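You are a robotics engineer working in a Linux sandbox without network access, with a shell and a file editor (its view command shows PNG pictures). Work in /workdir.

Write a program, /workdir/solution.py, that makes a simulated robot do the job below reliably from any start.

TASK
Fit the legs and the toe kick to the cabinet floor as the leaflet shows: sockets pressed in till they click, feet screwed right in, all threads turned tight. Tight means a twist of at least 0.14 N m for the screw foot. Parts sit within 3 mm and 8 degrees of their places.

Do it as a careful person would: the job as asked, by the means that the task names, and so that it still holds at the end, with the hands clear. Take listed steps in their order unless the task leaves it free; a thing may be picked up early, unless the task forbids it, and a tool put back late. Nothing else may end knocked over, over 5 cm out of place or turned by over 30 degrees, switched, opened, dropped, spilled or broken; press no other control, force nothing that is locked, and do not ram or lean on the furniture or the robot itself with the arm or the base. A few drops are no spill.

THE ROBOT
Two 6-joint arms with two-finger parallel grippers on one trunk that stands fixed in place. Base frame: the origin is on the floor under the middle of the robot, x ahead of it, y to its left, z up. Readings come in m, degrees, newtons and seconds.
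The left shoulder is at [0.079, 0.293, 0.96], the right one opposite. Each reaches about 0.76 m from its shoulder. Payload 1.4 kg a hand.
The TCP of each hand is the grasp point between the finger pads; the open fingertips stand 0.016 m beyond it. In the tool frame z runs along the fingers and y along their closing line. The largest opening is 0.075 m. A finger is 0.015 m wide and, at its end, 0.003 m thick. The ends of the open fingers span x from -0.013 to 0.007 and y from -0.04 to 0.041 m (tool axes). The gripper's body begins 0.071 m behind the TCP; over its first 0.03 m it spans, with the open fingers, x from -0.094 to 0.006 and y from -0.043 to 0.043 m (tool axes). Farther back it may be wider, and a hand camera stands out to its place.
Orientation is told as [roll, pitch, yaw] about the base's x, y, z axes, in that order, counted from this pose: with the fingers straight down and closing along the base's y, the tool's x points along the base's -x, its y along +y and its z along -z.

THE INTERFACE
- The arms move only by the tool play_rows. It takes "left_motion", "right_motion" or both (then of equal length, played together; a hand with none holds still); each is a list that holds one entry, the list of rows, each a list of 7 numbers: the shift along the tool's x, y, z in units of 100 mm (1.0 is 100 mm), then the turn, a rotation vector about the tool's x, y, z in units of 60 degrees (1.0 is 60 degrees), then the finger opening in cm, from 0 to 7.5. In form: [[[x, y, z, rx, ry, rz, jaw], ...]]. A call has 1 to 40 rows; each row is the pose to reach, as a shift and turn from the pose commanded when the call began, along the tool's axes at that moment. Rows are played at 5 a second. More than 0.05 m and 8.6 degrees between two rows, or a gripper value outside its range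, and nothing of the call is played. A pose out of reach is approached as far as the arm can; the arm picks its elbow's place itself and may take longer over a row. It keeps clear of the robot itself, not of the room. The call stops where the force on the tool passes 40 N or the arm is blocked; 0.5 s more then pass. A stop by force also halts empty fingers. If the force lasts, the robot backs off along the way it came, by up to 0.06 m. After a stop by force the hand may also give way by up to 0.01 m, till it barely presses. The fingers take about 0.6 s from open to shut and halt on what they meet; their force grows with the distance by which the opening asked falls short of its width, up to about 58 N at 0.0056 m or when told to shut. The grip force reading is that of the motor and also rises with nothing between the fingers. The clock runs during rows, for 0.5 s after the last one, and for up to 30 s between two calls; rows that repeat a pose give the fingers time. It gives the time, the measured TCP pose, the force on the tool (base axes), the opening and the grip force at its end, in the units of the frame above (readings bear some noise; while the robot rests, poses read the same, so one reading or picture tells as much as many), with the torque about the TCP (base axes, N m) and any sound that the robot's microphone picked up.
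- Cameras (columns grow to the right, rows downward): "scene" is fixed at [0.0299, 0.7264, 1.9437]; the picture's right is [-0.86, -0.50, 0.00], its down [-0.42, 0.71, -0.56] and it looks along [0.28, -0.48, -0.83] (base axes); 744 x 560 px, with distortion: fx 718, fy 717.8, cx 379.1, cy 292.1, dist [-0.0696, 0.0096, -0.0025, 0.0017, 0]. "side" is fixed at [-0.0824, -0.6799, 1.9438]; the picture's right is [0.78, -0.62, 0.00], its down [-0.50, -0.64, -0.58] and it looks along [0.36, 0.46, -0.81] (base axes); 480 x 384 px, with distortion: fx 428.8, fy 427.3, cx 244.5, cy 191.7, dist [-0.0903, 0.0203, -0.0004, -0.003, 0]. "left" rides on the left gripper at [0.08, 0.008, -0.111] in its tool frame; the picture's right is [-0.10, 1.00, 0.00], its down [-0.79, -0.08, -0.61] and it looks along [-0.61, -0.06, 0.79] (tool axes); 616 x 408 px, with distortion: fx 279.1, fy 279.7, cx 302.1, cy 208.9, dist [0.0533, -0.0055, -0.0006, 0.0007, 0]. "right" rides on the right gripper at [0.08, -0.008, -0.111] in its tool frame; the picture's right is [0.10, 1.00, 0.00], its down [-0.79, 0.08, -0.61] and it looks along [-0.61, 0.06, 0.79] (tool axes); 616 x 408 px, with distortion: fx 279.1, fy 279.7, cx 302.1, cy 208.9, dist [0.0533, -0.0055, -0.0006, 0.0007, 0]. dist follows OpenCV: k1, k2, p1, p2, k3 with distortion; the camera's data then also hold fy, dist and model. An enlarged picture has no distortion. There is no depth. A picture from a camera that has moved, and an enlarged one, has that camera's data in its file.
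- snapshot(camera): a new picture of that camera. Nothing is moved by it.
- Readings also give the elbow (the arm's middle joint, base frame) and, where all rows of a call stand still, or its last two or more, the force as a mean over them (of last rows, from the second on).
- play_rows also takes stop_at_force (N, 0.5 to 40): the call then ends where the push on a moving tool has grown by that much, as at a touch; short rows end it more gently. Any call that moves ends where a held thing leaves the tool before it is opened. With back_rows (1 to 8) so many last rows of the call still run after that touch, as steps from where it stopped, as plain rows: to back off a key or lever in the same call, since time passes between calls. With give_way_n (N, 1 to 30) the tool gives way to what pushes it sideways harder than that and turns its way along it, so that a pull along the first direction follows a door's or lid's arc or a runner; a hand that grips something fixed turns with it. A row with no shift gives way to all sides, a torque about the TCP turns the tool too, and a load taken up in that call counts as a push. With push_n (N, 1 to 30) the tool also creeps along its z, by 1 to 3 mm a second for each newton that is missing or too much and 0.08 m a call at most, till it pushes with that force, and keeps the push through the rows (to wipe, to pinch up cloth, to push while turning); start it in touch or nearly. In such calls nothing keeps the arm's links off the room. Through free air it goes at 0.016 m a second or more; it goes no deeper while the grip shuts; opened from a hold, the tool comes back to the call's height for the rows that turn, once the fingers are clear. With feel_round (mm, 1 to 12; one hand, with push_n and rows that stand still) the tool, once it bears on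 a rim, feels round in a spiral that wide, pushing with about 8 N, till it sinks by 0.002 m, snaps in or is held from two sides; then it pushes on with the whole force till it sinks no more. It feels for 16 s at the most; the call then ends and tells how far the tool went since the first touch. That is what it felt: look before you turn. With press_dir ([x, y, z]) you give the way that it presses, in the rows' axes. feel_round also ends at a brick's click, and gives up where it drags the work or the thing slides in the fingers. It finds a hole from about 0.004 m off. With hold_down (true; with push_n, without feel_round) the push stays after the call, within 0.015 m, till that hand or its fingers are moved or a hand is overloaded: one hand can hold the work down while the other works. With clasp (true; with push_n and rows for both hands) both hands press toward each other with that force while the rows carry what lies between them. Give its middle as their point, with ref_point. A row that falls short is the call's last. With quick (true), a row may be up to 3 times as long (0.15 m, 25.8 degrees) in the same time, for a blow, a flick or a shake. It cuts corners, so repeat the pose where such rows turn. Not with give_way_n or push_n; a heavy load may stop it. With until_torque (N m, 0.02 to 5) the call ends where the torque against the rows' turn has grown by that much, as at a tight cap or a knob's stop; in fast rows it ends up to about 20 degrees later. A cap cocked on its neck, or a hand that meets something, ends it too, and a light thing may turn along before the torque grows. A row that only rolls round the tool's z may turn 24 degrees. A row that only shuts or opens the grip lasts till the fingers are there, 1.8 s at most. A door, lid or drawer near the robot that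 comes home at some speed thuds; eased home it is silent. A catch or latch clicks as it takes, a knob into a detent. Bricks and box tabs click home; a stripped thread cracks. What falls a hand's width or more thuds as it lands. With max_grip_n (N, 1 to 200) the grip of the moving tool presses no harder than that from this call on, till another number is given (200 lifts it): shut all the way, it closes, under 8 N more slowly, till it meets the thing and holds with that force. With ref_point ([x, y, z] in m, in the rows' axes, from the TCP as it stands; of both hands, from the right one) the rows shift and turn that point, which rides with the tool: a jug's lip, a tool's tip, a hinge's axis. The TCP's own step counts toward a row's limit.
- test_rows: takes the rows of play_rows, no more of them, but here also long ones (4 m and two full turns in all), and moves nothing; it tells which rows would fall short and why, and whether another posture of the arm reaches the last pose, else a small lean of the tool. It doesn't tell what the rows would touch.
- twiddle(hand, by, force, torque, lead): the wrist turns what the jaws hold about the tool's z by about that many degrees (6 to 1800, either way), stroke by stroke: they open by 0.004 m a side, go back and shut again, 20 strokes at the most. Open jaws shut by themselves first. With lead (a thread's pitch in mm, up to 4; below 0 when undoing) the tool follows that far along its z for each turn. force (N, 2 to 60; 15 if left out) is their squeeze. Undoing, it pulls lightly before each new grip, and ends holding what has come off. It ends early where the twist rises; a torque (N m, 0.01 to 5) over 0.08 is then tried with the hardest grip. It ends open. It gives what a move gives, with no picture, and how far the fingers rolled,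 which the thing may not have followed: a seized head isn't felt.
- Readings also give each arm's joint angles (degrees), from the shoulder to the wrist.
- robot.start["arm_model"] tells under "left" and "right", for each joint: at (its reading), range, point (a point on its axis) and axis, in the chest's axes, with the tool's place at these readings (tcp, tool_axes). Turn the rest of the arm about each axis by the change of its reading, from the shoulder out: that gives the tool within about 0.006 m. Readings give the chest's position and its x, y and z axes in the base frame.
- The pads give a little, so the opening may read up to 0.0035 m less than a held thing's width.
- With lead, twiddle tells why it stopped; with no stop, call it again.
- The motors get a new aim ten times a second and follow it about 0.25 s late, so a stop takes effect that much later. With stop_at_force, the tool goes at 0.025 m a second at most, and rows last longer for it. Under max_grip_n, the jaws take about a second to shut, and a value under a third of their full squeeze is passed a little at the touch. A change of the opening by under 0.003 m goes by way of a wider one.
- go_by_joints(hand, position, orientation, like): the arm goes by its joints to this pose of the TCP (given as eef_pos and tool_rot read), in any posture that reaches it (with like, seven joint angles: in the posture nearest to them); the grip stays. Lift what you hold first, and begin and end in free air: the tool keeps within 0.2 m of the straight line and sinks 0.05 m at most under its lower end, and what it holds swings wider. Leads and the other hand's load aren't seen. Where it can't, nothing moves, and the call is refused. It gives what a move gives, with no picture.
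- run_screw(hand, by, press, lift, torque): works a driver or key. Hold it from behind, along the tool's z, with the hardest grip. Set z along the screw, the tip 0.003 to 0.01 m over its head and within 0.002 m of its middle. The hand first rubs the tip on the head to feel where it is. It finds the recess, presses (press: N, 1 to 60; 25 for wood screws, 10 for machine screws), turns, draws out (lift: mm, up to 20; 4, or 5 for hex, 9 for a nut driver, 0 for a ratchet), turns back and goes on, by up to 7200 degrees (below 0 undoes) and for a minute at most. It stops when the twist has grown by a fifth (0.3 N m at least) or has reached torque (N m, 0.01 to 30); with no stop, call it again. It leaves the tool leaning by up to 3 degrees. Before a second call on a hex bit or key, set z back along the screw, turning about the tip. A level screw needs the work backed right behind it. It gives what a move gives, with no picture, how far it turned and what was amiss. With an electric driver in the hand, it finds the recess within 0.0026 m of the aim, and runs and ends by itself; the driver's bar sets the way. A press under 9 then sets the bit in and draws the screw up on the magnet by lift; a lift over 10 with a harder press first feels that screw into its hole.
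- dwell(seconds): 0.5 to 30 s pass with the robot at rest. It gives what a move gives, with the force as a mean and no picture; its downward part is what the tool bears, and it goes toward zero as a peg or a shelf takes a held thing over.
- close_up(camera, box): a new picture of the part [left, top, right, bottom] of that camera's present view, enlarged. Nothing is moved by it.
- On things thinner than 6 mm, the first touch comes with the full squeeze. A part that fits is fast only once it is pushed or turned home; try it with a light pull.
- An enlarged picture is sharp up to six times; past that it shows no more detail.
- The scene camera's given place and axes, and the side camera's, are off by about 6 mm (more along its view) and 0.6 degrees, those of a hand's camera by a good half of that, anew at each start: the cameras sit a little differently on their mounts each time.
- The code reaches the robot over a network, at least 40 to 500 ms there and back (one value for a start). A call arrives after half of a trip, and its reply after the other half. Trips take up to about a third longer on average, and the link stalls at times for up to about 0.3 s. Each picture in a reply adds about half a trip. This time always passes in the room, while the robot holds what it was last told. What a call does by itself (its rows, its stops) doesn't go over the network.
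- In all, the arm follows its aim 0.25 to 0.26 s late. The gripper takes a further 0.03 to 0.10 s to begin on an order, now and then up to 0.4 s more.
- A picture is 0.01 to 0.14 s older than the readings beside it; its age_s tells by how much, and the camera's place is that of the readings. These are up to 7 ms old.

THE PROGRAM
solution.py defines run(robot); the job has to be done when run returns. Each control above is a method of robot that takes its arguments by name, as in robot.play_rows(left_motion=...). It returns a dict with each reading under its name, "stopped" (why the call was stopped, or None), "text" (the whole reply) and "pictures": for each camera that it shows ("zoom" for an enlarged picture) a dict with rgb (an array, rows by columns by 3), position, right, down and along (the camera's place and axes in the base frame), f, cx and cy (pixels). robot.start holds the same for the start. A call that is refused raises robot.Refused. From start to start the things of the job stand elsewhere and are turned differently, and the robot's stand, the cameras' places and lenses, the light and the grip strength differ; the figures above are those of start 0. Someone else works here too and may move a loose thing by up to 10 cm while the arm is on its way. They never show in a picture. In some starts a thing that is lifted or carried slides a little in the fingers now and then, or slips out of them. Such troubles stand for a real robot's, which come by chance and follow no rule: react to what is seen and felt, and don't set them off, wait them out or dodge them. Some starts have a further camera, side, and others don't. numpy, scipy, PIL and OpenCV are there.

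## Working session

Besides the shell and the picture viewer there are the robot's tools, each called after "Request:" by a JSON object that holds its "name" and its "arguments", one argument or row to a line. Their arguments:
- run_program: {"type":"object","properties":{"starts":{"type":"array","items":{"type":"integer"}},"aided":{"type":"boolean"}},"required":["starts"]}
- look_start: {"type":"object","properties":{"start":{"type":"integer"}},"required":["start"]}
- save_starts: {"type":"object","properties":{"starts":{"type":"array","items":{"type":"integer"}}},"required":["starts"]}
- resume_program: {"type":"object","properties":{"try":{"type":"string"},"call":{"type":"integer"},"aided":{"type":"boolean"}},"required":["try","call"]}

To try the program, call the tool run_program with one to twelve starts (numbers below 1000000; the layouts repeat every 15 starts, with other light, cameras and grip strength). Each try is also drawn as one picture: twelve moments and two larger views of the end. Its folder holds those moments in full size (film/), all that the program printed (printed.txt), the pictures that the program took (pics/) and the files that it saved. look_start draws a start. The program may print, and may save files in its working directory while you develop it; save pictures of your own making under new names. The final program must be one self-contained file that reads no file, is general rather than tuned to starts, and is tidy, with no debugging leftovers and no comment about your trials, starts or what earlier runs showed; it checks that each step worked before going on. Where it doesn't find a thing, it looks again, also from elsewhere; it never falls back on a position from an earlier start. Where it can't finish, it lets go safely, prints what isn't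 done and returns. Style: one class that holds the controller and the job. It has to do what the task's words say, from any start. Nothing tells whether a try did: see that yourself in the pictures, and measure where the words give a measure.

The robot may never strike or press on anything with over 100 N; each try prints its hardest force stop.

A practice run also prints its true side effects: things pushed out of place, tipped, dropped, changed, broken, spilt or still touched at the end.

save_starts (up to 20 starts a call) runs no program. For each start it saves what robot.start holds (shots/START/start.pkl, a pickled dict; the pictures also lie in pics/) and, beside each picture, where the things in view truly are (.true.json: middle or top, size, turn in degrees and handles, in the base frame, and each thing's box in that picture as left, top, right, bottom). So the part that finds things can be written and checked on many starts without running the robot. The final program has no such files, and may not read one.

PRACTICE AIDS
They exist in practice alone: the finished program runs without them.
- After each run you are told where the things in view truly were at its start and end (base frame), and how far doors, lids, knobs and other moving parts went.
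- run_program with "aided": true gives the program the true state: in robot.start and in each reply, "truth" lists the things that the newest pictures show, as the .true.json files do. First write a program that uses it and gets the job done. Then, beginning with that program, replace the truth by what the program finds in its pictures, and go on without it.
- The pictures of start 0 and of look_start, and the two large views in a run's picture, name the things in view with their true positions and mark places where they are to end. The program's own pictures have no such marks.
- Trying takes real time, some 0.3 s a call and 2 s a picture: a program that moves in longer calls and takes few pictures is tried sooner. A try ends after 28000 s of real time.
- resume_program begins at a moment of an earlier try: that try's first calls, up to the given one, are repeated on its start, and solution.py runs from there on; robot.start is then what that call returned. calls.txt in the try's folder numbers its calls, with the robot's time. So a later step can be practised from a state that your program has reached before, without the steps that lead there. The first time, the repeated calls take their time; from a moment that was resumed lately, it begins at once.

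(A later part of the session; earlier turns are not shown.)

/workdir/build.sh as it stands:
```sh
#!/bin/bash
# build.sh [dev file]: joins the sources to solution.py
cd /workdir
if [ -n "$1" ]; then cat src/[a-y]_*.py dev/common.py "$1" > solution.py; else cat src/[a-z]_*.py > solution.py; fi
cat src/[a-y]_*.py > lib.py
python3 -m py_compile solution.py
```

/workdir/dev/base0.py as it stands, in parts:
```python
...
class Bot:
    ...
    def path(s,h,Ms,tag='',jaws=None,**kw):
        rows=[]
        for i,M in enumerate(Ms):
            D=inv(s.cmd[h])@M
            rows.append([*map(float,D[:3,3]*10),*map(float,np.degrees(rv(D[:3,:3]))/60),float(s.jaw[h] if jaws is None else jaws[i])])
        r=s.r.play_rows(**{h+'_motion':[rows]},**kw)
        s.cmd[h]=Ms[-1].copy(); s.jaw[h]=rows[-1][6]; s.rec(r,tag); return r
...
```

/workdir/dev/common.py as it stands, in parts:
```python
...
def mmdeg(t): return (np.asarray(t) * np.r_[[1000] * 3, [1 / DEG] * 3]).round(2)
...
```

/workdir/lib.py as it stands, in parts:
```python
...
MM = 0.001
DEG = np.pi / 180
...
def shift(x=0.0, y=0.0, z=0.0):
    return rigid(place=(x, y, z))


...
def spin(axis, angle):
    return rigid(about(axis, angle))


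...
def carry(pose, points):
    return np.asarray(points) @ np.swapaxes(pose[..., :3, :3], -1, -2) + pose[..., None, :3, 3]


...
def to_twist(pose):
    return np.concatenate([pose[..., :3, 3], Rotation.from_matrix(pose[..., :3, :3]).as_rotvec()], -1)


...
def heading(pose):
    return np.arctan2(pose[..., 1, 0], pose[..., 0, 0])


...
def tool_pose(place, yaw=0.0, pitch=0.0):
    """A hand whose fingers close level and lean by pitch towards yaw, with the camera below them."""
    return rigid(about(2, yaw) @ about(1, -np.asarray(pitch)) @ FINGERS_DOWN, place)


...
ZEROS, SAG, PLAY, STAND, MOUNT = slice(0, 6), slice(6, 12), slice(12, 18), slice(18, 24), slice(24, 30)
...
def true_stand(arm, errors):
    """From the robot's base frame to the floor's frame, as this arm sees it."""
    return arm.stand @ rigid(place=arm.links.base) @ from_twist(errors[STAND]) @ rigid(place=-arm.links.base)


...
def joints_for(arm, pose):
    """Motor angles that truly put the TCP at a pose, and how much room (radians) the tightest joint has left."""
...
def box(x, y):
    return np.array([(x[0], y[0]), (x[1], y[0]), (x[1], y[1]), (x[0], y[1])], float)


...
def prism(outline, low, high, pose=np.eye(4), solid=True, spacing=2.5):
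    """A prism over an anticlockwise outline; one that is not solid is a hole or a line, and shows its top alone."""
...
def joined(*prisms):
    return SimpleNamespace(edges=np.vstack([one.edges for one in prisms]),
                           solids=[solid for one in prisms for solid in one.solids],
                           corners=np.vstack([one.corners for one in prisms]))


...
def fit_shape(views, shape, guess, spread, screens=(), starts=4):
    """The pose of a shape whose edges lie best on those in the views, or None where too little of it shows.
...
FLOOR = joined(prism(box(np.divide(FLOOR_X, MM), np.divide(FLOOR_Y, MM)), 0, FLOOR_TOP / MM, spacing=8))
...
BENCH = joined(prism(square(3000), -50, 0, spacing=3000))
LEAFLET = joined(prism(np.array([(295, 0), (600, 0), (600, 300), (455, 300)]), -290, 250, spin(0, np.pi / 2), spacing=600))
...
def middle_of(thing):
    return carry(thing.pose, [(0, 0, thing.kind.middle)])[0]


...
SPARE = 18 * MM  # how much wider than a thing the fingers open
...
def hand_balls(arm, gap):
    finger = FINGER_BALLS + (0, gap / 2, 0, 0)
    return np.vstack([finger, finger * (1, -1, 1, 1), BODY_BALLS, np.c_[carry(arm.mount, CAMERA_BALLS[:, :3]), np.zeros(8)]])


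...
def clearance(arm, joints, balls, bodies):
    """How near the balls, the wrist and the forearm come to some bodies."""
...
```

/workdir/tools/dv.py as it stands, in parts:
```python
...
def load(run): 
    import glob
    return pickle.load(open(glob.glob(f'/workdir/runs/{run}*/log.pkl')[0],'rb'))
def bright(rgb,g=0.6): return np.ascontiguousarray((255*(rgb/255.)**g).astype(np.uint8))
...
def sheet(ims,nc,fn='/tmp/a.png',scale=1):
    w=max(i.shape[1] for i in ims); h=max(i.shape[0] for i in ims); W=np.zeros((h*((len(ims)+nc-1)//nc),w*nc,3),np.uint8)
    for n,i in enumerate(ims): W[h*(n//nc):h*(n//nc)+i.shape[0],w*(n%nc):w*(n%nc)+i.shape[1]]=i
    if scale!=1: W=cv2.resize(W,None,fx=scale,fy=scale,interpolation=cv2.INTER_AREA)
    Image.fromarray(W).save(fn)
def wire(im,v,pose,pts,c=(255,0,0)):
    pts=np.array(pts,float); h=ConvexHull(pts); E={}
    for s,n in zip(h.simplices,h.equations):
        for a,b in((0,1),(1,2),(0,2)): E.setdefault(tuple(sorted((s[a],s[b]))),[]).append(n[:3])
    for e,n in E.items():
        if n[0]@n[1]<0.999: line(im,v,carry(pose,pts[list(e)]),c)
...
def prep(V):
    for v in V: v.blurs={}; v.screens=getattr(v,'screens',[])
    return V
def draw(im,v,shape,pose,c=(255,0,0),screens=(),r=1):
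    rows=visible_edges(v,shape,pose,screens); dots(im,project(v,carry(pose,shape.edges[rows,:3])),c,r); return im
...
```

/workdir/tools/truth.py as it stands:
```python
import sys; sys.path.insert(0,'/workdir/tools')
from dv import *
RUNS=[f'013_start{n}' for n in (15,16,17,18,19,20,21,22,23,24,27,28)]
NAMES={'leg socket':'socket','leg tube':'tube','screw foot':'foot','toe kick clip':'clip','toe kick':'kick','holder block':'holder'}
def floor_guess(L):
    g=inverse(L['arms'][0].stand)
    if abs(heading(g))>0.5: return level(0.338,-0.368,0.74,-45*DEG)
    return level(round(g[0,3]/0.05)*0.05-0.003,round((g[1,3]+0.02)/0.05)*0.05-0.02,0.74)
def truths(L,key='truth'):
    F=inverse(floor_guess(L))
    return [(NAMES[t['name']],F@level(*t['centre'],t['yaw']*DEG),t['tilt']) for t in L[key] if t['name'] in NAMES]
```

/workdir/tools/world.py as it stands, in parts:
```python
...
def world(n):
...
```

View /workdir/start0/pics/000_scene.png

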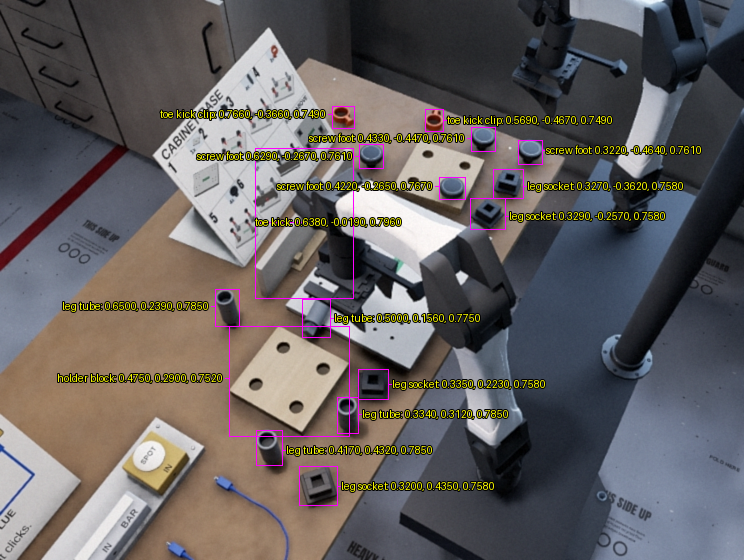

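```bash
cd /workdir; ./build.sh dev/e8.py; cat > /tmp/why.py <<'EOF'
import sys; sys.path.insert(0,'/workdir/tools')
from world import *
cases=[(0,(326,-349)),(1,(303,-435)),(7,(352,-272)),(8,(262,-103)),(9,(276,-173)),(3,(291,212)),(4,(258,-222)),(8,(255,-287)),(12,(244,-394))]
for n,xy in cases:
    f,things=world(n); t=min(things,key=lambda t:np.linalg.norm(middle_of(t)[:2]*1000-xy))
    m=middle_of(t); 
    print(n,t.kind.name,(m*1000).round(),'yaw',round(heading(t.pose)/DEG))
    for arm in f.arms:
        b=carry(arm.stand,[arm.links.base])[0]; r=np.linalg.norm(m[:2]-b[:2]); az=np.arctan2(*(m-b)[1::-1])
        if r>0.76: continue
        print('  ',arm.name,'r %.3f az %.0f'%(r,az/DEG))
        for p in range(30,66,5):
            out=[]
            for back in (5,12):
                P=tool_pose([m[0],m[1],(14 if t.kind.name=='clip' else m[2]*1000+3)*MM],az,p*DEG)@shift(z=-back*MM)
                q,room=joints_for(arm,P); q2,room2=joints_for(arm,shift(z=0.045)@P)
                balls=hand_balls(arm,t.kind.width+SPARE)
                c=[clearance(arm,q[None],balls,B)[0]*1000 for B in ([(BENCH,np.eye(4))],[(LEAFLET,np.eye(4))],[(FLOOR,np.eye(4))],[(o.kind.shape,o.pose) for o in things if o is not t])]
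                out.append('room %5.1f %5.1f bench %4.0f leaf %4.0f floor %4.0f things %4.0f'%(room/DEG,room2/DEG,*c))
            print('     p',p,' | '.join(out))
EOF
python3 /tmp/why.py
```

```text
0 clip [ 326. -349.    9.] yaw -21
   right r 0.717 az -6
     p 30 room -59.4 -61.6 bench   -2 leaf   30 floor   30 things   17 | room -57.6 -60.0 bench    3 leaf   30 floor   30 things   21
     p 35 room -47.7 -49.6 bench    0 leaf   30 floor   30 things   19 | room -45.6 -47.7 bench    5 leaf   30 floor   30 things   21
     p 40 room -36.5 -38.0 bench    2 leaf   30 floor   30 things   18 | room -34.0 -35.7 bench    7 leaf   30 floor   30 things   23
     p 45 room -26.0 -26.9 bench    3 leaf   30 floor   30 things   16 | room -23.1 -24.3 bench    8 leaf   30 floor   30 things   16
     p 50 room -16.2 -16.5 bench    4 leaf   30 floor   30 things   30 | room -13.0 -13.6 bench    9 leaf   30 floor   30 things   30
     p 55 room  -7.3  -7.0 bench   -0 leaf   30 floor   30 things   30 | room  -2.6  -1.8 bench    3 leaf   30 floor   30 things   30
     p 60 room   6.0   7.2 bench  -15 leaf   30 floor   30 things   30 | room   9.4  10.2 bench  -12 leaf   30 floor   30 things   30
     p 65 room  11.7  13.1 bench  -24 leaf   30 floor   30 things   30 | room  14.2  15.4 bench  -24 leaf   30 floor   30 things   30
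1 clip [ 303. -435.    9.] yaw -109
   right r 0.672 az -18
     p 30 room -33.9 -36.2 bench   -0 leaf   30 floor   30 things   12 | room -32.1 -34.7 bench    6 leaf   30 floor   30 things   17
     p 35 room -22.2 -24.2 bench    2 leaf   30 floor   30 things   24 | room -20.0 -22.3 bench    7 leaf   30 floor   30 things   28
     p 40 room -11.0 -12.6 bench    3 leaf   30 floor   30 things   25 | room  -8.5 -10.3 bench    8 leaf   30 floor   30 things   26
     p 45 room   5.0   3.5 bench    3 leaf   30 floor   30 things   30 | room   8.0   6.7 bench    8 leaf   30 floor   30 things   29
     p 50 room  13.3  13.1 bench    4 leaf   30 floor   30 things   28 | room  15.3  14.9 bench    8 leaf   30 floor   30 things   28
     p 55 room  18.4  18.6 bench   -1 leaf   30 floor   30 things   25 | room  20.0  20.1 bench    3 leaf   30 floor   30 things   28
     p 60 room  22.0  22.6 bench  -15 leaf   30 floor   30 things   21 | room  23.6  24.0 bench  -12 leaf   30 floor   30 things   23
     p 65 room  24.7  25.6 bench  -24 leaf   30 floor   30 things   19 | room  26.2  27.0 bench  -24 leaf   30 floor   30 things   17
7 clip [ 352. -272.    9.] yaw 89
   right r 0.609 az -12
     p 30 room   7.7   4.8 bench    2 leaf  -29 floor   30 things   30 | room   9.3   6.5 bench    9 leaf  -30 floor   30 things   30
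     p 35 room  16.0  14.7 bench    3 leaf  -31 floor   30 things   16 | room  17.2  15.8 bench    8 leaf  -27 floor   30 things   22
     p 40 room  21.6  20.8 bench    3 leaf  -28 floor   30 things   12 | room  22.7  21.8 bench    8 leaf  -28 floor   30 things    8
     p 45 room  26.0  25.5 bench    3 leaf  -26 floor   30 things   10 | room  27.1  26.5 bench    8 leaf  -24 floor   30 things    5
     p 50 room  29.6  29.4 bench    4 leaf  -25 floor   30 things   10 | room  30.7  30.4 bench    8 leaf  -23 floor   30 things    5
     p 55 room  32.6  32.7 bench   -0 leaf  -24 floor   30 things    9 | room  33.7  33.7 bench    4 leaf  -23 floor   30 things    3
     p 60 room  35.0  35.4 bench  -15 leaf  -25 floor   30 things   16 | room  36.1  36.5 bench  -11 leaf  -21 floor   30 things   10
     p 65 room  36.8  37.6 bench  -23 leaf  -25 floor   30 things   13 | room  38.0  38.7 bench  -24 leaf  -21 floor   30 things   15
8 clip [ 262. -103.    9.] yaw -91
   left r 0.725 az -26
     p 30 room -64.0 -66.1 bench   -2 leaf   30 floor    9 things   -7 | room -62.1 -64.5 bench    3 leaf   30 floor   15 things   -7
     p 35 room -52.3 -54.1 bench   -0 leaf   30 floor   22 things   -8 | room -50.1 -52.2 bench    5 leaf   30 floor   26 things   -8
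     p 40 room -41.0 -42.5 bench    2 leaf   30 floor   19 things   -7 | room -38.5 -40.2 bench    7 leaf   30 floor   24 things   -7
     p 45 room -30.5 -31.4 bench    4 leaf   30 floor    8 things   -6 | room -27.6 -28.8 bench    8 leaf   30 floor   12 things   -6
     p 50 room -20.7 -21.0 bench    5 leaf   30 floor   -4 things   -8 | room -17.5 -18.1 bench    9 leaf   30 floor    0 things   -8
     p 55 room -11.8 -11.5 bench    0 leaf   23 floor   -3 things  -11 | room  -8.4  -8.3 bench    4 leaf   25 floor   -6 things   -7
     p 60 room  -4.0   0.9 bench  -15 leaf   13 floor   -7 things  -19 | room   4.9   6.1 bench  -11 leaf   19 floor   -5 things  -15
     p 65 room   8.0   9.8 bench  -23 leaf   12 floor   -0 things  -27 | room  11.2  12.5 bench  -24 leaf   19 floor   -6 things  -24
   right r 0.706 az 23
     p 30 room -52.9 -55.1 bench   -2 leaf   30 floor   23 things   -7 | room -51.1 -53.6 bench    4 leaf   30 floor   26 things   -8
     p 35 room -41.2 -43.1 bench    0 leaf   30 floor   29 things   -8 | room -39.1 -41.2 bench    6 leaf   30 floor   30 things   -8
     p 40 room -30.0 -31.5 bench    2 leaf   30 floor   19 things   -8 | room -27.5 -29.3 bench    7 leaf   30 floor   24 things   -8
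     p 45 room -19.5 -20.4 bench    3 leaf   30 floor    7 things   -7 | room -16.6 -17.9 bench    8 leaf   30 floor   12 things   -7
     p 50 room  -9.7 -10.0 bench    4 leaf   21 floor   -4 things   -6 | room  -6.5  -7.1 bench    8 leaf   23 floor   -0 things   -6
     p 55 room   4.4   4.9 bench   -1 leaf   13 floor    1 things  -11 | room   8.1   8.2 bench    3 leaf   20 floor   -3 things   -7
     p 60 room  11.6  12.4 bench  -15 leaf   14 floor   -7 things  -19 | room  14.0  14.7 bench  -12 leaf   21 floor   -5 things  -15
     p 65 room  15.7  16.9 bench  -24 leaf   14 floor   -4 things  -27 | room  17.8  18.9 bench  -24 leaf   20 floor  -10 things  -24
9 clip [ 276. -173.    9.] yaw -81
   right r 0.666 az 5
     p 30 room -30.2 -32.5 bench    0 leaf   30 floor   30 things   -5 | room -28.4 -31.0 bench    6 leaf   30 floor   30 things   -5
     p 35 room -18.5 -20.5 bench    2 leaf   28 floor   30 things   -1 | room -16.3 -18.6 bench    7 leaf   30 floor   30 things   -1
     p 40 room  -7.3  -8.9 bench    3 leaf   12 floor   19 things   -8 | room  -4.8  -6.6 bench    8 leaf   14 floor   24 things   -8
     p 45 room   8.8   7.8 bench    3 leaf    7 floor   10 things   -7 | room  11.1  10.0 bench    8 leaf   14 floor   12 things   -2
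     p 50 room  15.6  15.3 bench    4 leaf    8 floor    4 things   -5 | room  17.3  17.0 bench    8 leaf   15 floor    5 things   -0
     p 55 room  20.2  20.3 bench   -1 leaf    9 floor    4 things  -11 | room  21.7  21.8 bench    3 leaf   15 floor    5 things   -7
     p 60 room  23.6  24.1 bench  -16 leaf    9 floor   -1 things  -19 | room  25.1  25.5 bench  -12 leaf   16 floor   -2 things  -15
     p 65 room  26.1  27.0 bench  -24 leaf    9 floor   -1 things  -16 | room  27.6  28.4 bench  -25 leaf   16 floor   -2 things  -10
3 tube [291. 212.  17.] yaw -27
   left r 0.637 az -10
     p 30 room -14.2 -16.9 bench    7 leaf    9 floor   30 things   -5 | room -12.4 -15.5 bench   13 leaf   12 floor   30 things   -6
     p 35 room   2.0  -4.8 bench    9 leaf   -6 floor   30 things  -10 | room   5.1   0.7 bench   14 leaf    1 floor   30 things   -9
     p 40 room  13.0  11.6 bench    9 leaf   -5 floor   30 things   -9 | room  14.6  13.1 bench   14 leaf    1 floor   30 things   -9
     p 45 room  19.0  18.3 bench    9 leaf   -5 floor   30 things   -9 | room  20.4  19.6 bench   14 leaf    2 floor   30 things   -7
     p 50 room  23.5  23.2 bench   10 leaf   -4 floor   30 things  -13 | room  24.8  24.4 bench   14 leaf    3 floor   30 things   -9
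     p 55 room  27.1  27.1 bench    6 leaf   -3 floor   30 things   -9 | room  28.3  28.2 bench   10 leaf    4 floor   30 things  -12
     p 60 room  29.9  30.2 bench   -9 leaf   -3 floor   30 things  -11 | room  31.1  31.4 bench   -6 leaf    4 floor   30 things   -8
     p 65 room  32.0  32.7 bench  -23 leaf   -2 floor   30 things  -10 | room  33.3  33.9 bench  -20 leaf    4 floor   30 things  -13
4 clip [ 258. -222.    9.] yaw -1
   right r 0.695 az 1
     p 30 room -46.9 -49.1 bench   -1 leaf   30 floor   30 things   -5 | room -45.1 -47.6 bench    4 leaf   30 floor   30 things   -4
     p 35 room -35.2 -37.1 bench    1 leaf   30 floor   30 things   -4 | room -33.0 -35.2 bench    6 leaf   30 floor   30 things   -4
     p 40 room -24.0 -25.5 bench    2 leaf   30 floor   30 things   -7 | room -21.5 -23.2 bench    7 leaf   30 floor   30 things   -7
     p 45 room -13.4 -14.4 bench    3 leaf   30 floor   30 things    2 | room -10.6 -11.8 bench    8 leaf   30 floor   30 things    4
     p 50 room  -1.0  -3.6 bench    4 leaf   26 floor   30 things   -8 | room   4.9   4.0 bench    8 leaf   30 floor   30 things   -4
     p 55 room  10.4  10.6 bench   -1 leaf   27 floor   30 things   -1 | room  12.8  12.9 bench    3 leaf   30 floor   30 things   -5
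     p 60 room  15.5  16.2 bench  -15 leaf   28 floor   30 things  -11 | room  17.5  18.1 bench  -12 leaf   30 floor   30 things   -8
     p 65 room  19.0  20.0 bench  -24 leaf   28 floor   30 things   -1 | room  20.8  21.7 bench  -24 leaf   30 floor   30 things   -2
8 clip [ 255. -287.    9.] yaw -87
   right r 0.649 az 8
     p 30 room -20.7 -23.1 bench    1 leaf   30 floor   30 things   28 | room -18.9 -21.6 bench    7 leaf   30 floor   30 things   30
     p 35 room  -8.9 -11.0 bench    2 leaf   30 floor   30 things    9 | room  -6.8  -9.2 bench    8 leaf   30 floor   30 things   14
     p 40 room   7.8   6.1 bench    3 leaf   30 floor   30 things    3 | room  10.0   8.3 bench    8 leaf   30 floor   30 things    9
     p 45 room  15.4  14.8 bench    3 leaf   30 floor   30 things    2 | room  17.0  16.3 bench    8 leaf   30 floor   30 things    6
     p 50 room  20.5  20.3 bench    4 leaf   30 floor   30 things  -10 | room  21.9  21.6 bench    8 leaf   30 floor   30 things   -5
     p 55 room  24.3  24.5 bench   -1 leaf   30 floor   30 things   -6 | room  25.7  25.8 bench    3 leaf   30 floor   30 things   -5
     p 60 room  27.3  27.8 bench  -15 leaf   30 floor   30 things  -11 | room  28.7  29.1 bench  -12 leaf   30 floor   30 things  -10
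     p 65 room  29.6  30.4 bench  -24 leaf   30 floor   30 things   -9 | room  30.9  31.7 bench  -24 leaf   30 floor   30 things   -9
12 foot [ 244. -394.   32.] yaw 45
   right r 0.714 az -17
     p 30 room -58.5 -61.5 bench   16 leaf   30 floor   30 things   -2 | room -56.8 -60.1 bench   21 leaf   30 floor   30 things    3
     p 35 room -46.7 -49.4 bench   18 leaf   30 floor   30 things    1 | room -44.6 -47.7 bench   24 leaf   30 floor   30 things    6
     p 40 room -35.3 -37.7 bench   21 leaf   30 floor   30 things   11 | room -32.9 -35.6 bench   26 leaf   30 floor   30 things   16
     p 45 room -24.5 -26.4 bench   23 leaf   30 floor   30 things   19 | room -21.7 -23.9 bench   28 leaf   30 floor   30 things   23
     p 50 room -14.4 -15.8 bench   25 leaf   30 floor   30 things    9 | room -11.3 -13.0 bench   29 leaf   30 floor   30 things   14
     p 55 room  -5.2  -5.9 bench   20 leaf   30 floor   30 things   -4 | room   2.9   1.2 bench   24 leaf   30 floor   30 things    0
     p 60 room   8.5   8.6 bench    6 leaf   30 floor   30 things   -8 | room  11.3  11.3 bench    9 leaf   30 floor   30 things  -11
     p 65 room  13.7  14.3 bench   -9 leaf   30 floor   30 things   -7 | room  15.9  16.4 bench   -6 leaf   30 floor   30 things   -4
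```

```bash
cd /workdir; cat > /tmp/st.py <<'EOF'
import sys; sys.path.insert(0,'/workdir/tools')
from truth import *
for r in RUNS:
    L=load(r); F=floor_guess(L)
    out=[]
    for a in L['arms']:
        b=carry(F@true_stand(a,a.errors),[a.links.base])[0]-a.links.base
        out.append(str((b*1000).round())+str((a.errors[ZEROS]/DEG).round(1)))
    print(r,*out, [t['centre'] for t in L['truth'] if t['name']=='cabinet floor'])
print(L['arms'][0].links)
L=load(RUNS[0]); print([ (t['centre'],t['yaw']) for t in L['truth'] if 'clip' in t['name']])
print(set(t['name'] for r in RUNS for t in load(r)['truth']))
EOF
python3 /tmp/st.py; cat runs/013_start15/printed.txt | head -30; ls runs/013_start15 runs/013_start15/film
```

```text
013_start15 [11. -0. -5.][ 0.1  0.7 -0.2  3.4  0.9  3. ] [-17.  -2.  -0.][ 0.1  0.2 -0.1 -3.7  0.3  0.9] []
013_start16 [ 8.  0. -5.][-0.1 -0.  -0.2  2.6 -1.5 -1.6] [ 7. -0. -1.][0.  0.2 0.4 1.5 0.9 0.4] []
013_start17 [ 7. -2. -6.][-0.1  0.8 -0.5  2.7 -0.4  1.2] [23.  1. -5.][-0.1  0.6  1.2  4.7 -0.4 -3.5] []
013_start18 [15. -3. -9.][ 0.1  0.2 -0.7  4.8 -1.1 -1.3] [-14.   3.  -2.][ 0.1  0.3  0.2 -3.4  0.2 -5. ] []
013_start19 [-5.  1.  0.][ 0.1  0.9  0.4 -1.1 -0.1 -1.7] [ 4.  3. -2.][ 0.1  0.9  0.1  1.1  0.4 -1.5] []
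013_start20 [-2.  2. -1.][-0.   0.5  0.6 -0.6 -0.2 -2.9] [ 2. -0.  0.][ 0.   0.4  0.6  0.  -1.  -3. ] []
013_start21 [ 7.  1. -2.][ 0.   0.8  0.7  1.5 -0.8 -5.3] [ 4.  3. -3.][-0.   0.1  0.2  1.2 -0.  -2.6] []
013_start22 [-13.   1.   3.][-0.  -0.2  0.  -2.6  0.7 -1.1] [ 6. -4. -3.][-0.1  0.6  0.1  1.7 -1.9 -2. ] []
013_start23 [-3. -1. -2.][-0.   0.5  0.1 -0.2 -0.5  0.6] [ 0.  2. -1.][0.1 0.5 0.4 0.1 1.3 0.1] []
013_start24 [ 6. -0. -1.][ 0.   0.7  0.9  1.1 -0.2  1.3] [-12.  -1.  -0.][-0.   0.7  0.1 -2.5 -1.5  0.6] []
013_start27 [12. -0. -7.][-0.   0.7 -0.4  3.8 -0.8 -1.4] [ 5. -5. -0.][-0.2 -0.1  0.8  0.9 -3.6 -0.2] []
013_start28 [11. -0. -4.][ 0.   0.3  0.4  2.7 -1.  -4.6] [ 2.  6. -2.][ 0.2 -0.4  0.2  0.4  3.  -4.4] []
namespace(base=array([0.0599, 0.2999, 0.9599]), shoulder=np.float64(0.019958289999999993), upper=np.float64(0.2640333691032254), fore=np.float64(0.2523074711537492), wrist=np.float64(0.07395780064791048), crank=np.float64(-0.23982448357370179), tcp=array([ 0.0441, -0.    ,  0.1663]), limits=array([[-2.5831,  2.5831],
       [-1.5359,  2.0595],
       [ 0.0349,  3.0543],
       [-1.5359,  1.5359],
       [-1.5359,  1.5359],
       [-2.0595,  2.0595]]))
[([0.569, -0.467, 0.749], 17.0), ([0.766, -0.366, 0.749], -111.0)]
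{'toe kick', 'toe kick clip', 'blue lead', 'leg tube', 'screw foot', 'leg socket', 'holder block'}
left (0.22, 0.1) False [0. 0. 0. 0. 0. 0.] 0.3 | left (0.22, 0.36) False [0. 0. 0. 0. 0. 0.] 1.1 | left (0.06, 0.38) False [0. 0. 0. 0. 0. 0.] 0.9 | left (-0.12, 0.33) True [ 0.65 -0.09  0.97 -0.11 -0.3  -0.39] 0.8 | right (0.22, -0.1) False [0. 0. 0. 0. 0. 0.] 0.6 | right (0.22, -0.36) False [0. 0. 0. 0. 0. 0.] 0.8 | right (0.06, -0.38) False [0. 0. 0. 0. 0. 0.] 0.6 | right (-0.12, -0.33) True [-0.41 -1.23  1.31 -0.02  0.42  0.27] 0.8 | 
survey done 82.6 145
runs/013_start15:
calls.txt
film
film.png
log.pkl
pics
printed.txt
solution.py

runs/013_start15/film:
00_0s.png
01_5s.png
02_14s.png
03_21s.png
04_26s.png
05_38s.png
06_43s.png
07_57s.png
08_63s.png
09_69s.png
10_83s.png
11_83s.png
```

```bash
cd /workdir; cat tools/ortho.py; cat > /tmp/lf.py <<'EOF'
import sys; sys.path.insert(0,'/workdir/tools')
from truth import *
ims=[]
for n in (18,22,23,19):
    L=load(f'013_start{n}'); V=prep(L['views'])
    for v in V:
        if v.name=='scene' and v.tag=='tile': last=v
    v=last; im=bright(v.rgb,0.7)
    wire(im,v,np.eye(4),LEAFLET.corners)
    ims.append(im)
sheet(ims,2)
EOF
python3 /tmp/lf.py
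```

```text
import sys; sys.path.insert(0,'/workdir/tools')
from dv import *
def ortho(v,h=0.03,X=(-0.30,0.45),Y=(-0.62,0.62),res=0.002):
    xs=np.arange(X[1],X[0],-res); ys=np.arange(Y[1],Y[0],-res)
    P=np.stack(np.broadcast_arrays(xs[:,None],ys[None],h),-1); px=project(v,P)
    return sample(v.rgb,px)*in_picture(v,px,0)[...,None].astype(np.uint8)
def mosaic(V,**k):
    out=None
    for v in V:
        o=ortho(v,**k); out=o if out is None else np.where(out.any(2,keepdims=True),out,o)
    return out
```

View /tmp/a.png

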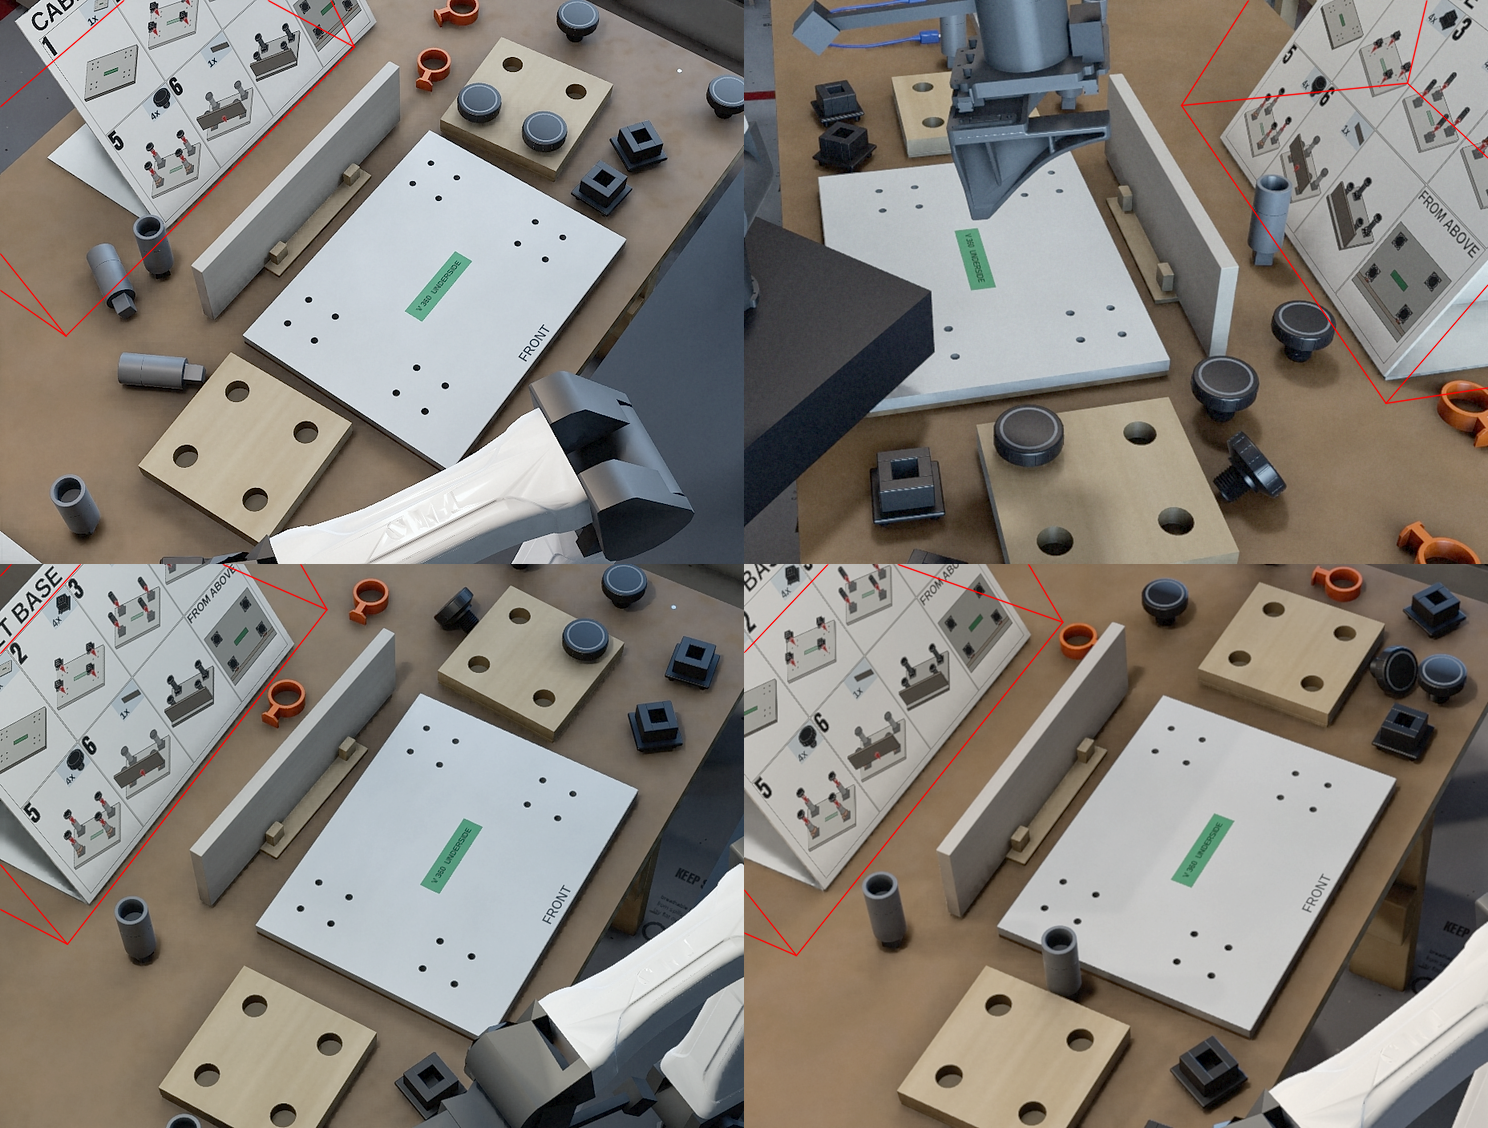

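```bash
cd /workdir; cat > /tmp/lf.py <<'EOF'
import sys,time; sys.path.insert(0,'/workdir/tools')
from truth import *
def make(w=440.,h=311.,a=28.):
    return joined(prism(box((0,2),(-w/2,w/2)),0,h,spin(1,a*DEG),spacing=12))
G=[];ims=[]
for r in RUNS:
    L=load(r); V=[v for v in prep(L['views']) if v.tag=='tile']
    t=time.time(); S=make()
    fits=[fit_shape(V,S,shift(0.305,y),np.array([6*MM,15*MM,1*MM,.2*DEG,1*DEG,0.7*DEG]),(),2) for y in np.arange(-0.12,0.13,0.04)]
    f=max(fits,key=lambda f:f.score); print(r,len(V),mmdeg(to_twist(f.pose)),round(f.score,2),f.count,sorted([round(g.score,2) for g in fits])[::-1][:4],round(time.time()-t,1))
    G.append((V,f.pose))
    if r[-2:] in('18','22','23','19'):
        v=[v for v in V if v.name=='scene'][1]; im=bright(v.rgb,0.7); draw(im,v,S,f.pose,r=1.5); ims.append(im)
sheet(ims,2,scale=0.8)
EOF
python3 /tmp/lf.py
```

```text
013_start15 6 [295.42 -54.71  -0.24   0.13  -0.09   0.61] 0.38 512 [np.float64(0.38), np.float64(0.34), np.float64(0.33), np.float64(0.32)] 0.5
013_start16 6 [304.11  -4.78   4.61  -0.     1.49  -0.09] 0.59 482 [np.float64(0.59), np.float64(0.56), np.float64(0.54), np.float64(0.52)] 0.4
013_start17 6 [297.94  -6.94   4.08  -0.01   1.12  -0.03] 0.64 463 [np.float64(0.64), np.float64(0.55), np.float64(0.54), np.float64(0.52)] 0.4
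013_start18 6 [296.25 -98.97   4.4   -0.16   1.3   -0.49] 0.57 431 [np.float64(0.57), np.float64(0.55), np.float64(0.54), np.float64(0.45)] 0.4
013_start19 6 [317.21 -12.05   0.62  -0.04   1.25  -0.02] 0.72 285 [np.float64(0.72), np.float64(0.72), np.float64(0.68), np.float64(0.58)] 0.3
013_start20 6 [299.2   -6.36  -0.07   0.22   1.95  -2.6 ] 0.66 319 [np.float64(0.66), np.float64(0.58), np.float64(0.48), np.float64(0.47)] 0.4
013_start21 6 [316.35  -9.44   1.48   0.11   0.41   0.12] 0.66 300 [np.float64(0.66), np.float64(0.66), np.float64(0.66), np.float64(0.57)] 0.4
013_start22 6 [309.66 -22.6    2.29   0.49   1.62  -0.25] 0.6 433 [np.float64(0.6), np.float64(0.6), np.float64(0.52), np.float64(0.5)] 0.4
013_start23 6 [302.41  17.92   0.3   -0.11   1.27  -0.37] 0.74 323 [np.float64(0.74), np.float64(0.73), np.float64(0.59), np.float64(0.59)] 0.4
013_start24 6 [317.57  19.42   0.16   0.1   -0.23   0.06] 0.67 302 [np.float64(0.67), np.float64(0.66), np.float64(0.66), np.float64(0.59)] 0.3
013_start27 6 [303.53  83.44  -0.28   0.07   1.02   1.01] 0.55 418 [np.float64(0.55), np.float64(0.52), np.float64(0.5), np.float64(0.47)] 0.4
013_start28 6 [309.37  38.94   4.28   0.04   0.91  -1.35] 0.64 390 [np.float64(0.64), np.float64(0.64), np.float64(0.55), np.float64(0.52)] 0.4
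```

View /tmp/a.png

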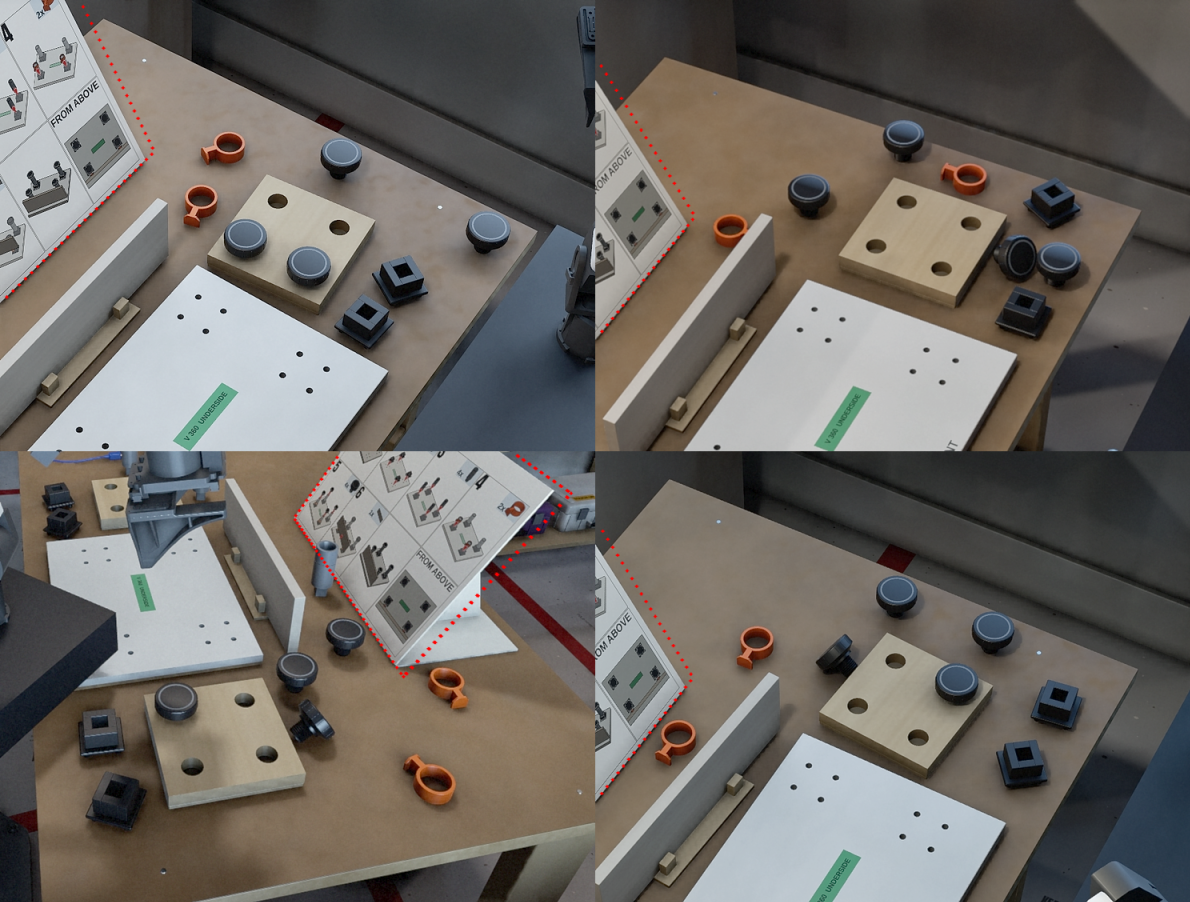

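```bash
cd /workdir; cat > /tmp/lf.py <<'EOF'
import sys,time; sys.path.insert(0,'/workdir/tools')
from truth import *
def make(w=420.,h=297.,a=30.):
    return joined(prism(box((0,3),(-w/2,w/2)),3,h+3,spin(1,a*DEG),spacing=12))
Ls=[[v for v in prep(load(r)['views']) if v.tag=='tile'] for r in RUNS]
for dims in (dict(w=420,h=297),dict(w=428,h=305),dict(w=420,h=315),dict(w=412,h=297)):
  out=[];ims=[]
  for r,V in zip(RUNS,Ls):
    S=make(**dims)
    fits=[fit_shape(V,S,shift(0.31,y),np.array([6*MM,15*MM,1*MM,.1*DEG,.5*DEG,0.3*DEG]),(),2) for y in np.arange(-0.12,0.13,0.04)]
    f=max(fits,key=lambda f:f.score); out.append((*mmdeg(to_twist(f.pose))[[0,1,2,4]],f.score))
    if r[-2:] in('18','22','23','19') :
        v=[v for v in V if v.name=='scene'][0 if r[-2:]!='22' else 1]; im=bright(v.rgb,0.7); draw(im,v,S,f.pose,r=1.5); ims.append(im)
  print(dims); print(np.array(out).T.round(2))
  if dims==dict(w=420,h=297): sheet(ims,2,scale=0.8)
EOF
python3 /tmp/lf.py
```

```text
{'w': 420, 'h': 297}
[[294.57 302.42 296.04 294.52 314.01 298.26 313.09 306.2  299.49 312.95 298.42 307.28]
 [-62.72 -14.03 -16.04 -89.18  -1.53 -21.86   0.29 -13.41  28.32   0.05  69.76  21.48]
 [ -0.14   2.66   2.88   3.38   0.67  -0.36   2.32   2.74   0.48   2.29   2.57   2.46]
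 [ -1.03   0.27   0.36   0.34  -0.07  -1.05  -0.35  -0.04  -0.08  -0.3    0.12   0.34]
 [  0.33   0.79   0.78   0.77   0.9    0.63   0.88   0.78   0.89   0.85   0.85   0.89]]
{'w': 428, 'h': 305}
[[294.85 302.42 296.67 294.66 314.29 298.81 313.3  307.71 299.75 314.76 299.87 307.32]
 [-60.    -2.13 -12.72 -92.91  -5.61 -16.3    4.47 -16.7   31.56  13.47  85.23  24.51]
 [  0.35   2.58   1.5    2.72   0.21  -0.02   1.98   0.58   0.05  -0.36   0.31   2.39]
 [ -1.17  -0.35  -0.38  -0.02   0.26  -1.13  -0.41  -0.17  -0.02  -0.    -0.46  -0.49]
 [  0.33   0.67   0.61   0.64   0.73   0.69   0.71   0.64   0.74   0.73   0.64   0.74]]
{'w': 420, 'h': 315}
[[295.1  302.43 296.19 294.95 314.01 299.4  313.09 306.19 299.47 312.95 298.45 307.2 ]
 [-62.22 -14.94 -16.86 -89.11  -1.53 -13.1    0.29 -13.41  28.35   0.07  68.98  19.62]
 [ -0.1    2.46   2.38   2.07   0.66   0.     2.33   2.77   0.52   2.3    2.49   2.32]
 [ -1.1   -0.55  -1.01  -0.97  -0.07  -0.24  -0.35  -0.03  -0.08  -0.29  -0.17  -0.9 ]
 [  0.3    0.72   0.76   0.62   0.9    0.63   0.89   0.8    0.9    0.84   0.83   0.75]]
{'w': 412, 'h': 297}
[[296.22 302.43 296.15 294.56 314.42 298.39 313.2  307.09 299.46 312.88 300.17 306.79]
 [-60.73  -9.74 -11.12 -85.04  -7.13  -8.63   4.17 -19.05  32.31   4.15  75.73  19.32]
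 [ -0.06   2.65   2.63   3.31   0.     0.25   2.09   1.38   0.58   2.39   0.19   0.33]
 [ -0.56   0.28   0.34   0.35   0.01  -0.73  -0.33  -0.73  -0.03  -0.39  -0.38   0.04]
 [  0.31   0.79   0.81   0.82   0.87   0.53   0.86   0.67   0.86   0.91   0.71   0.63]]
```

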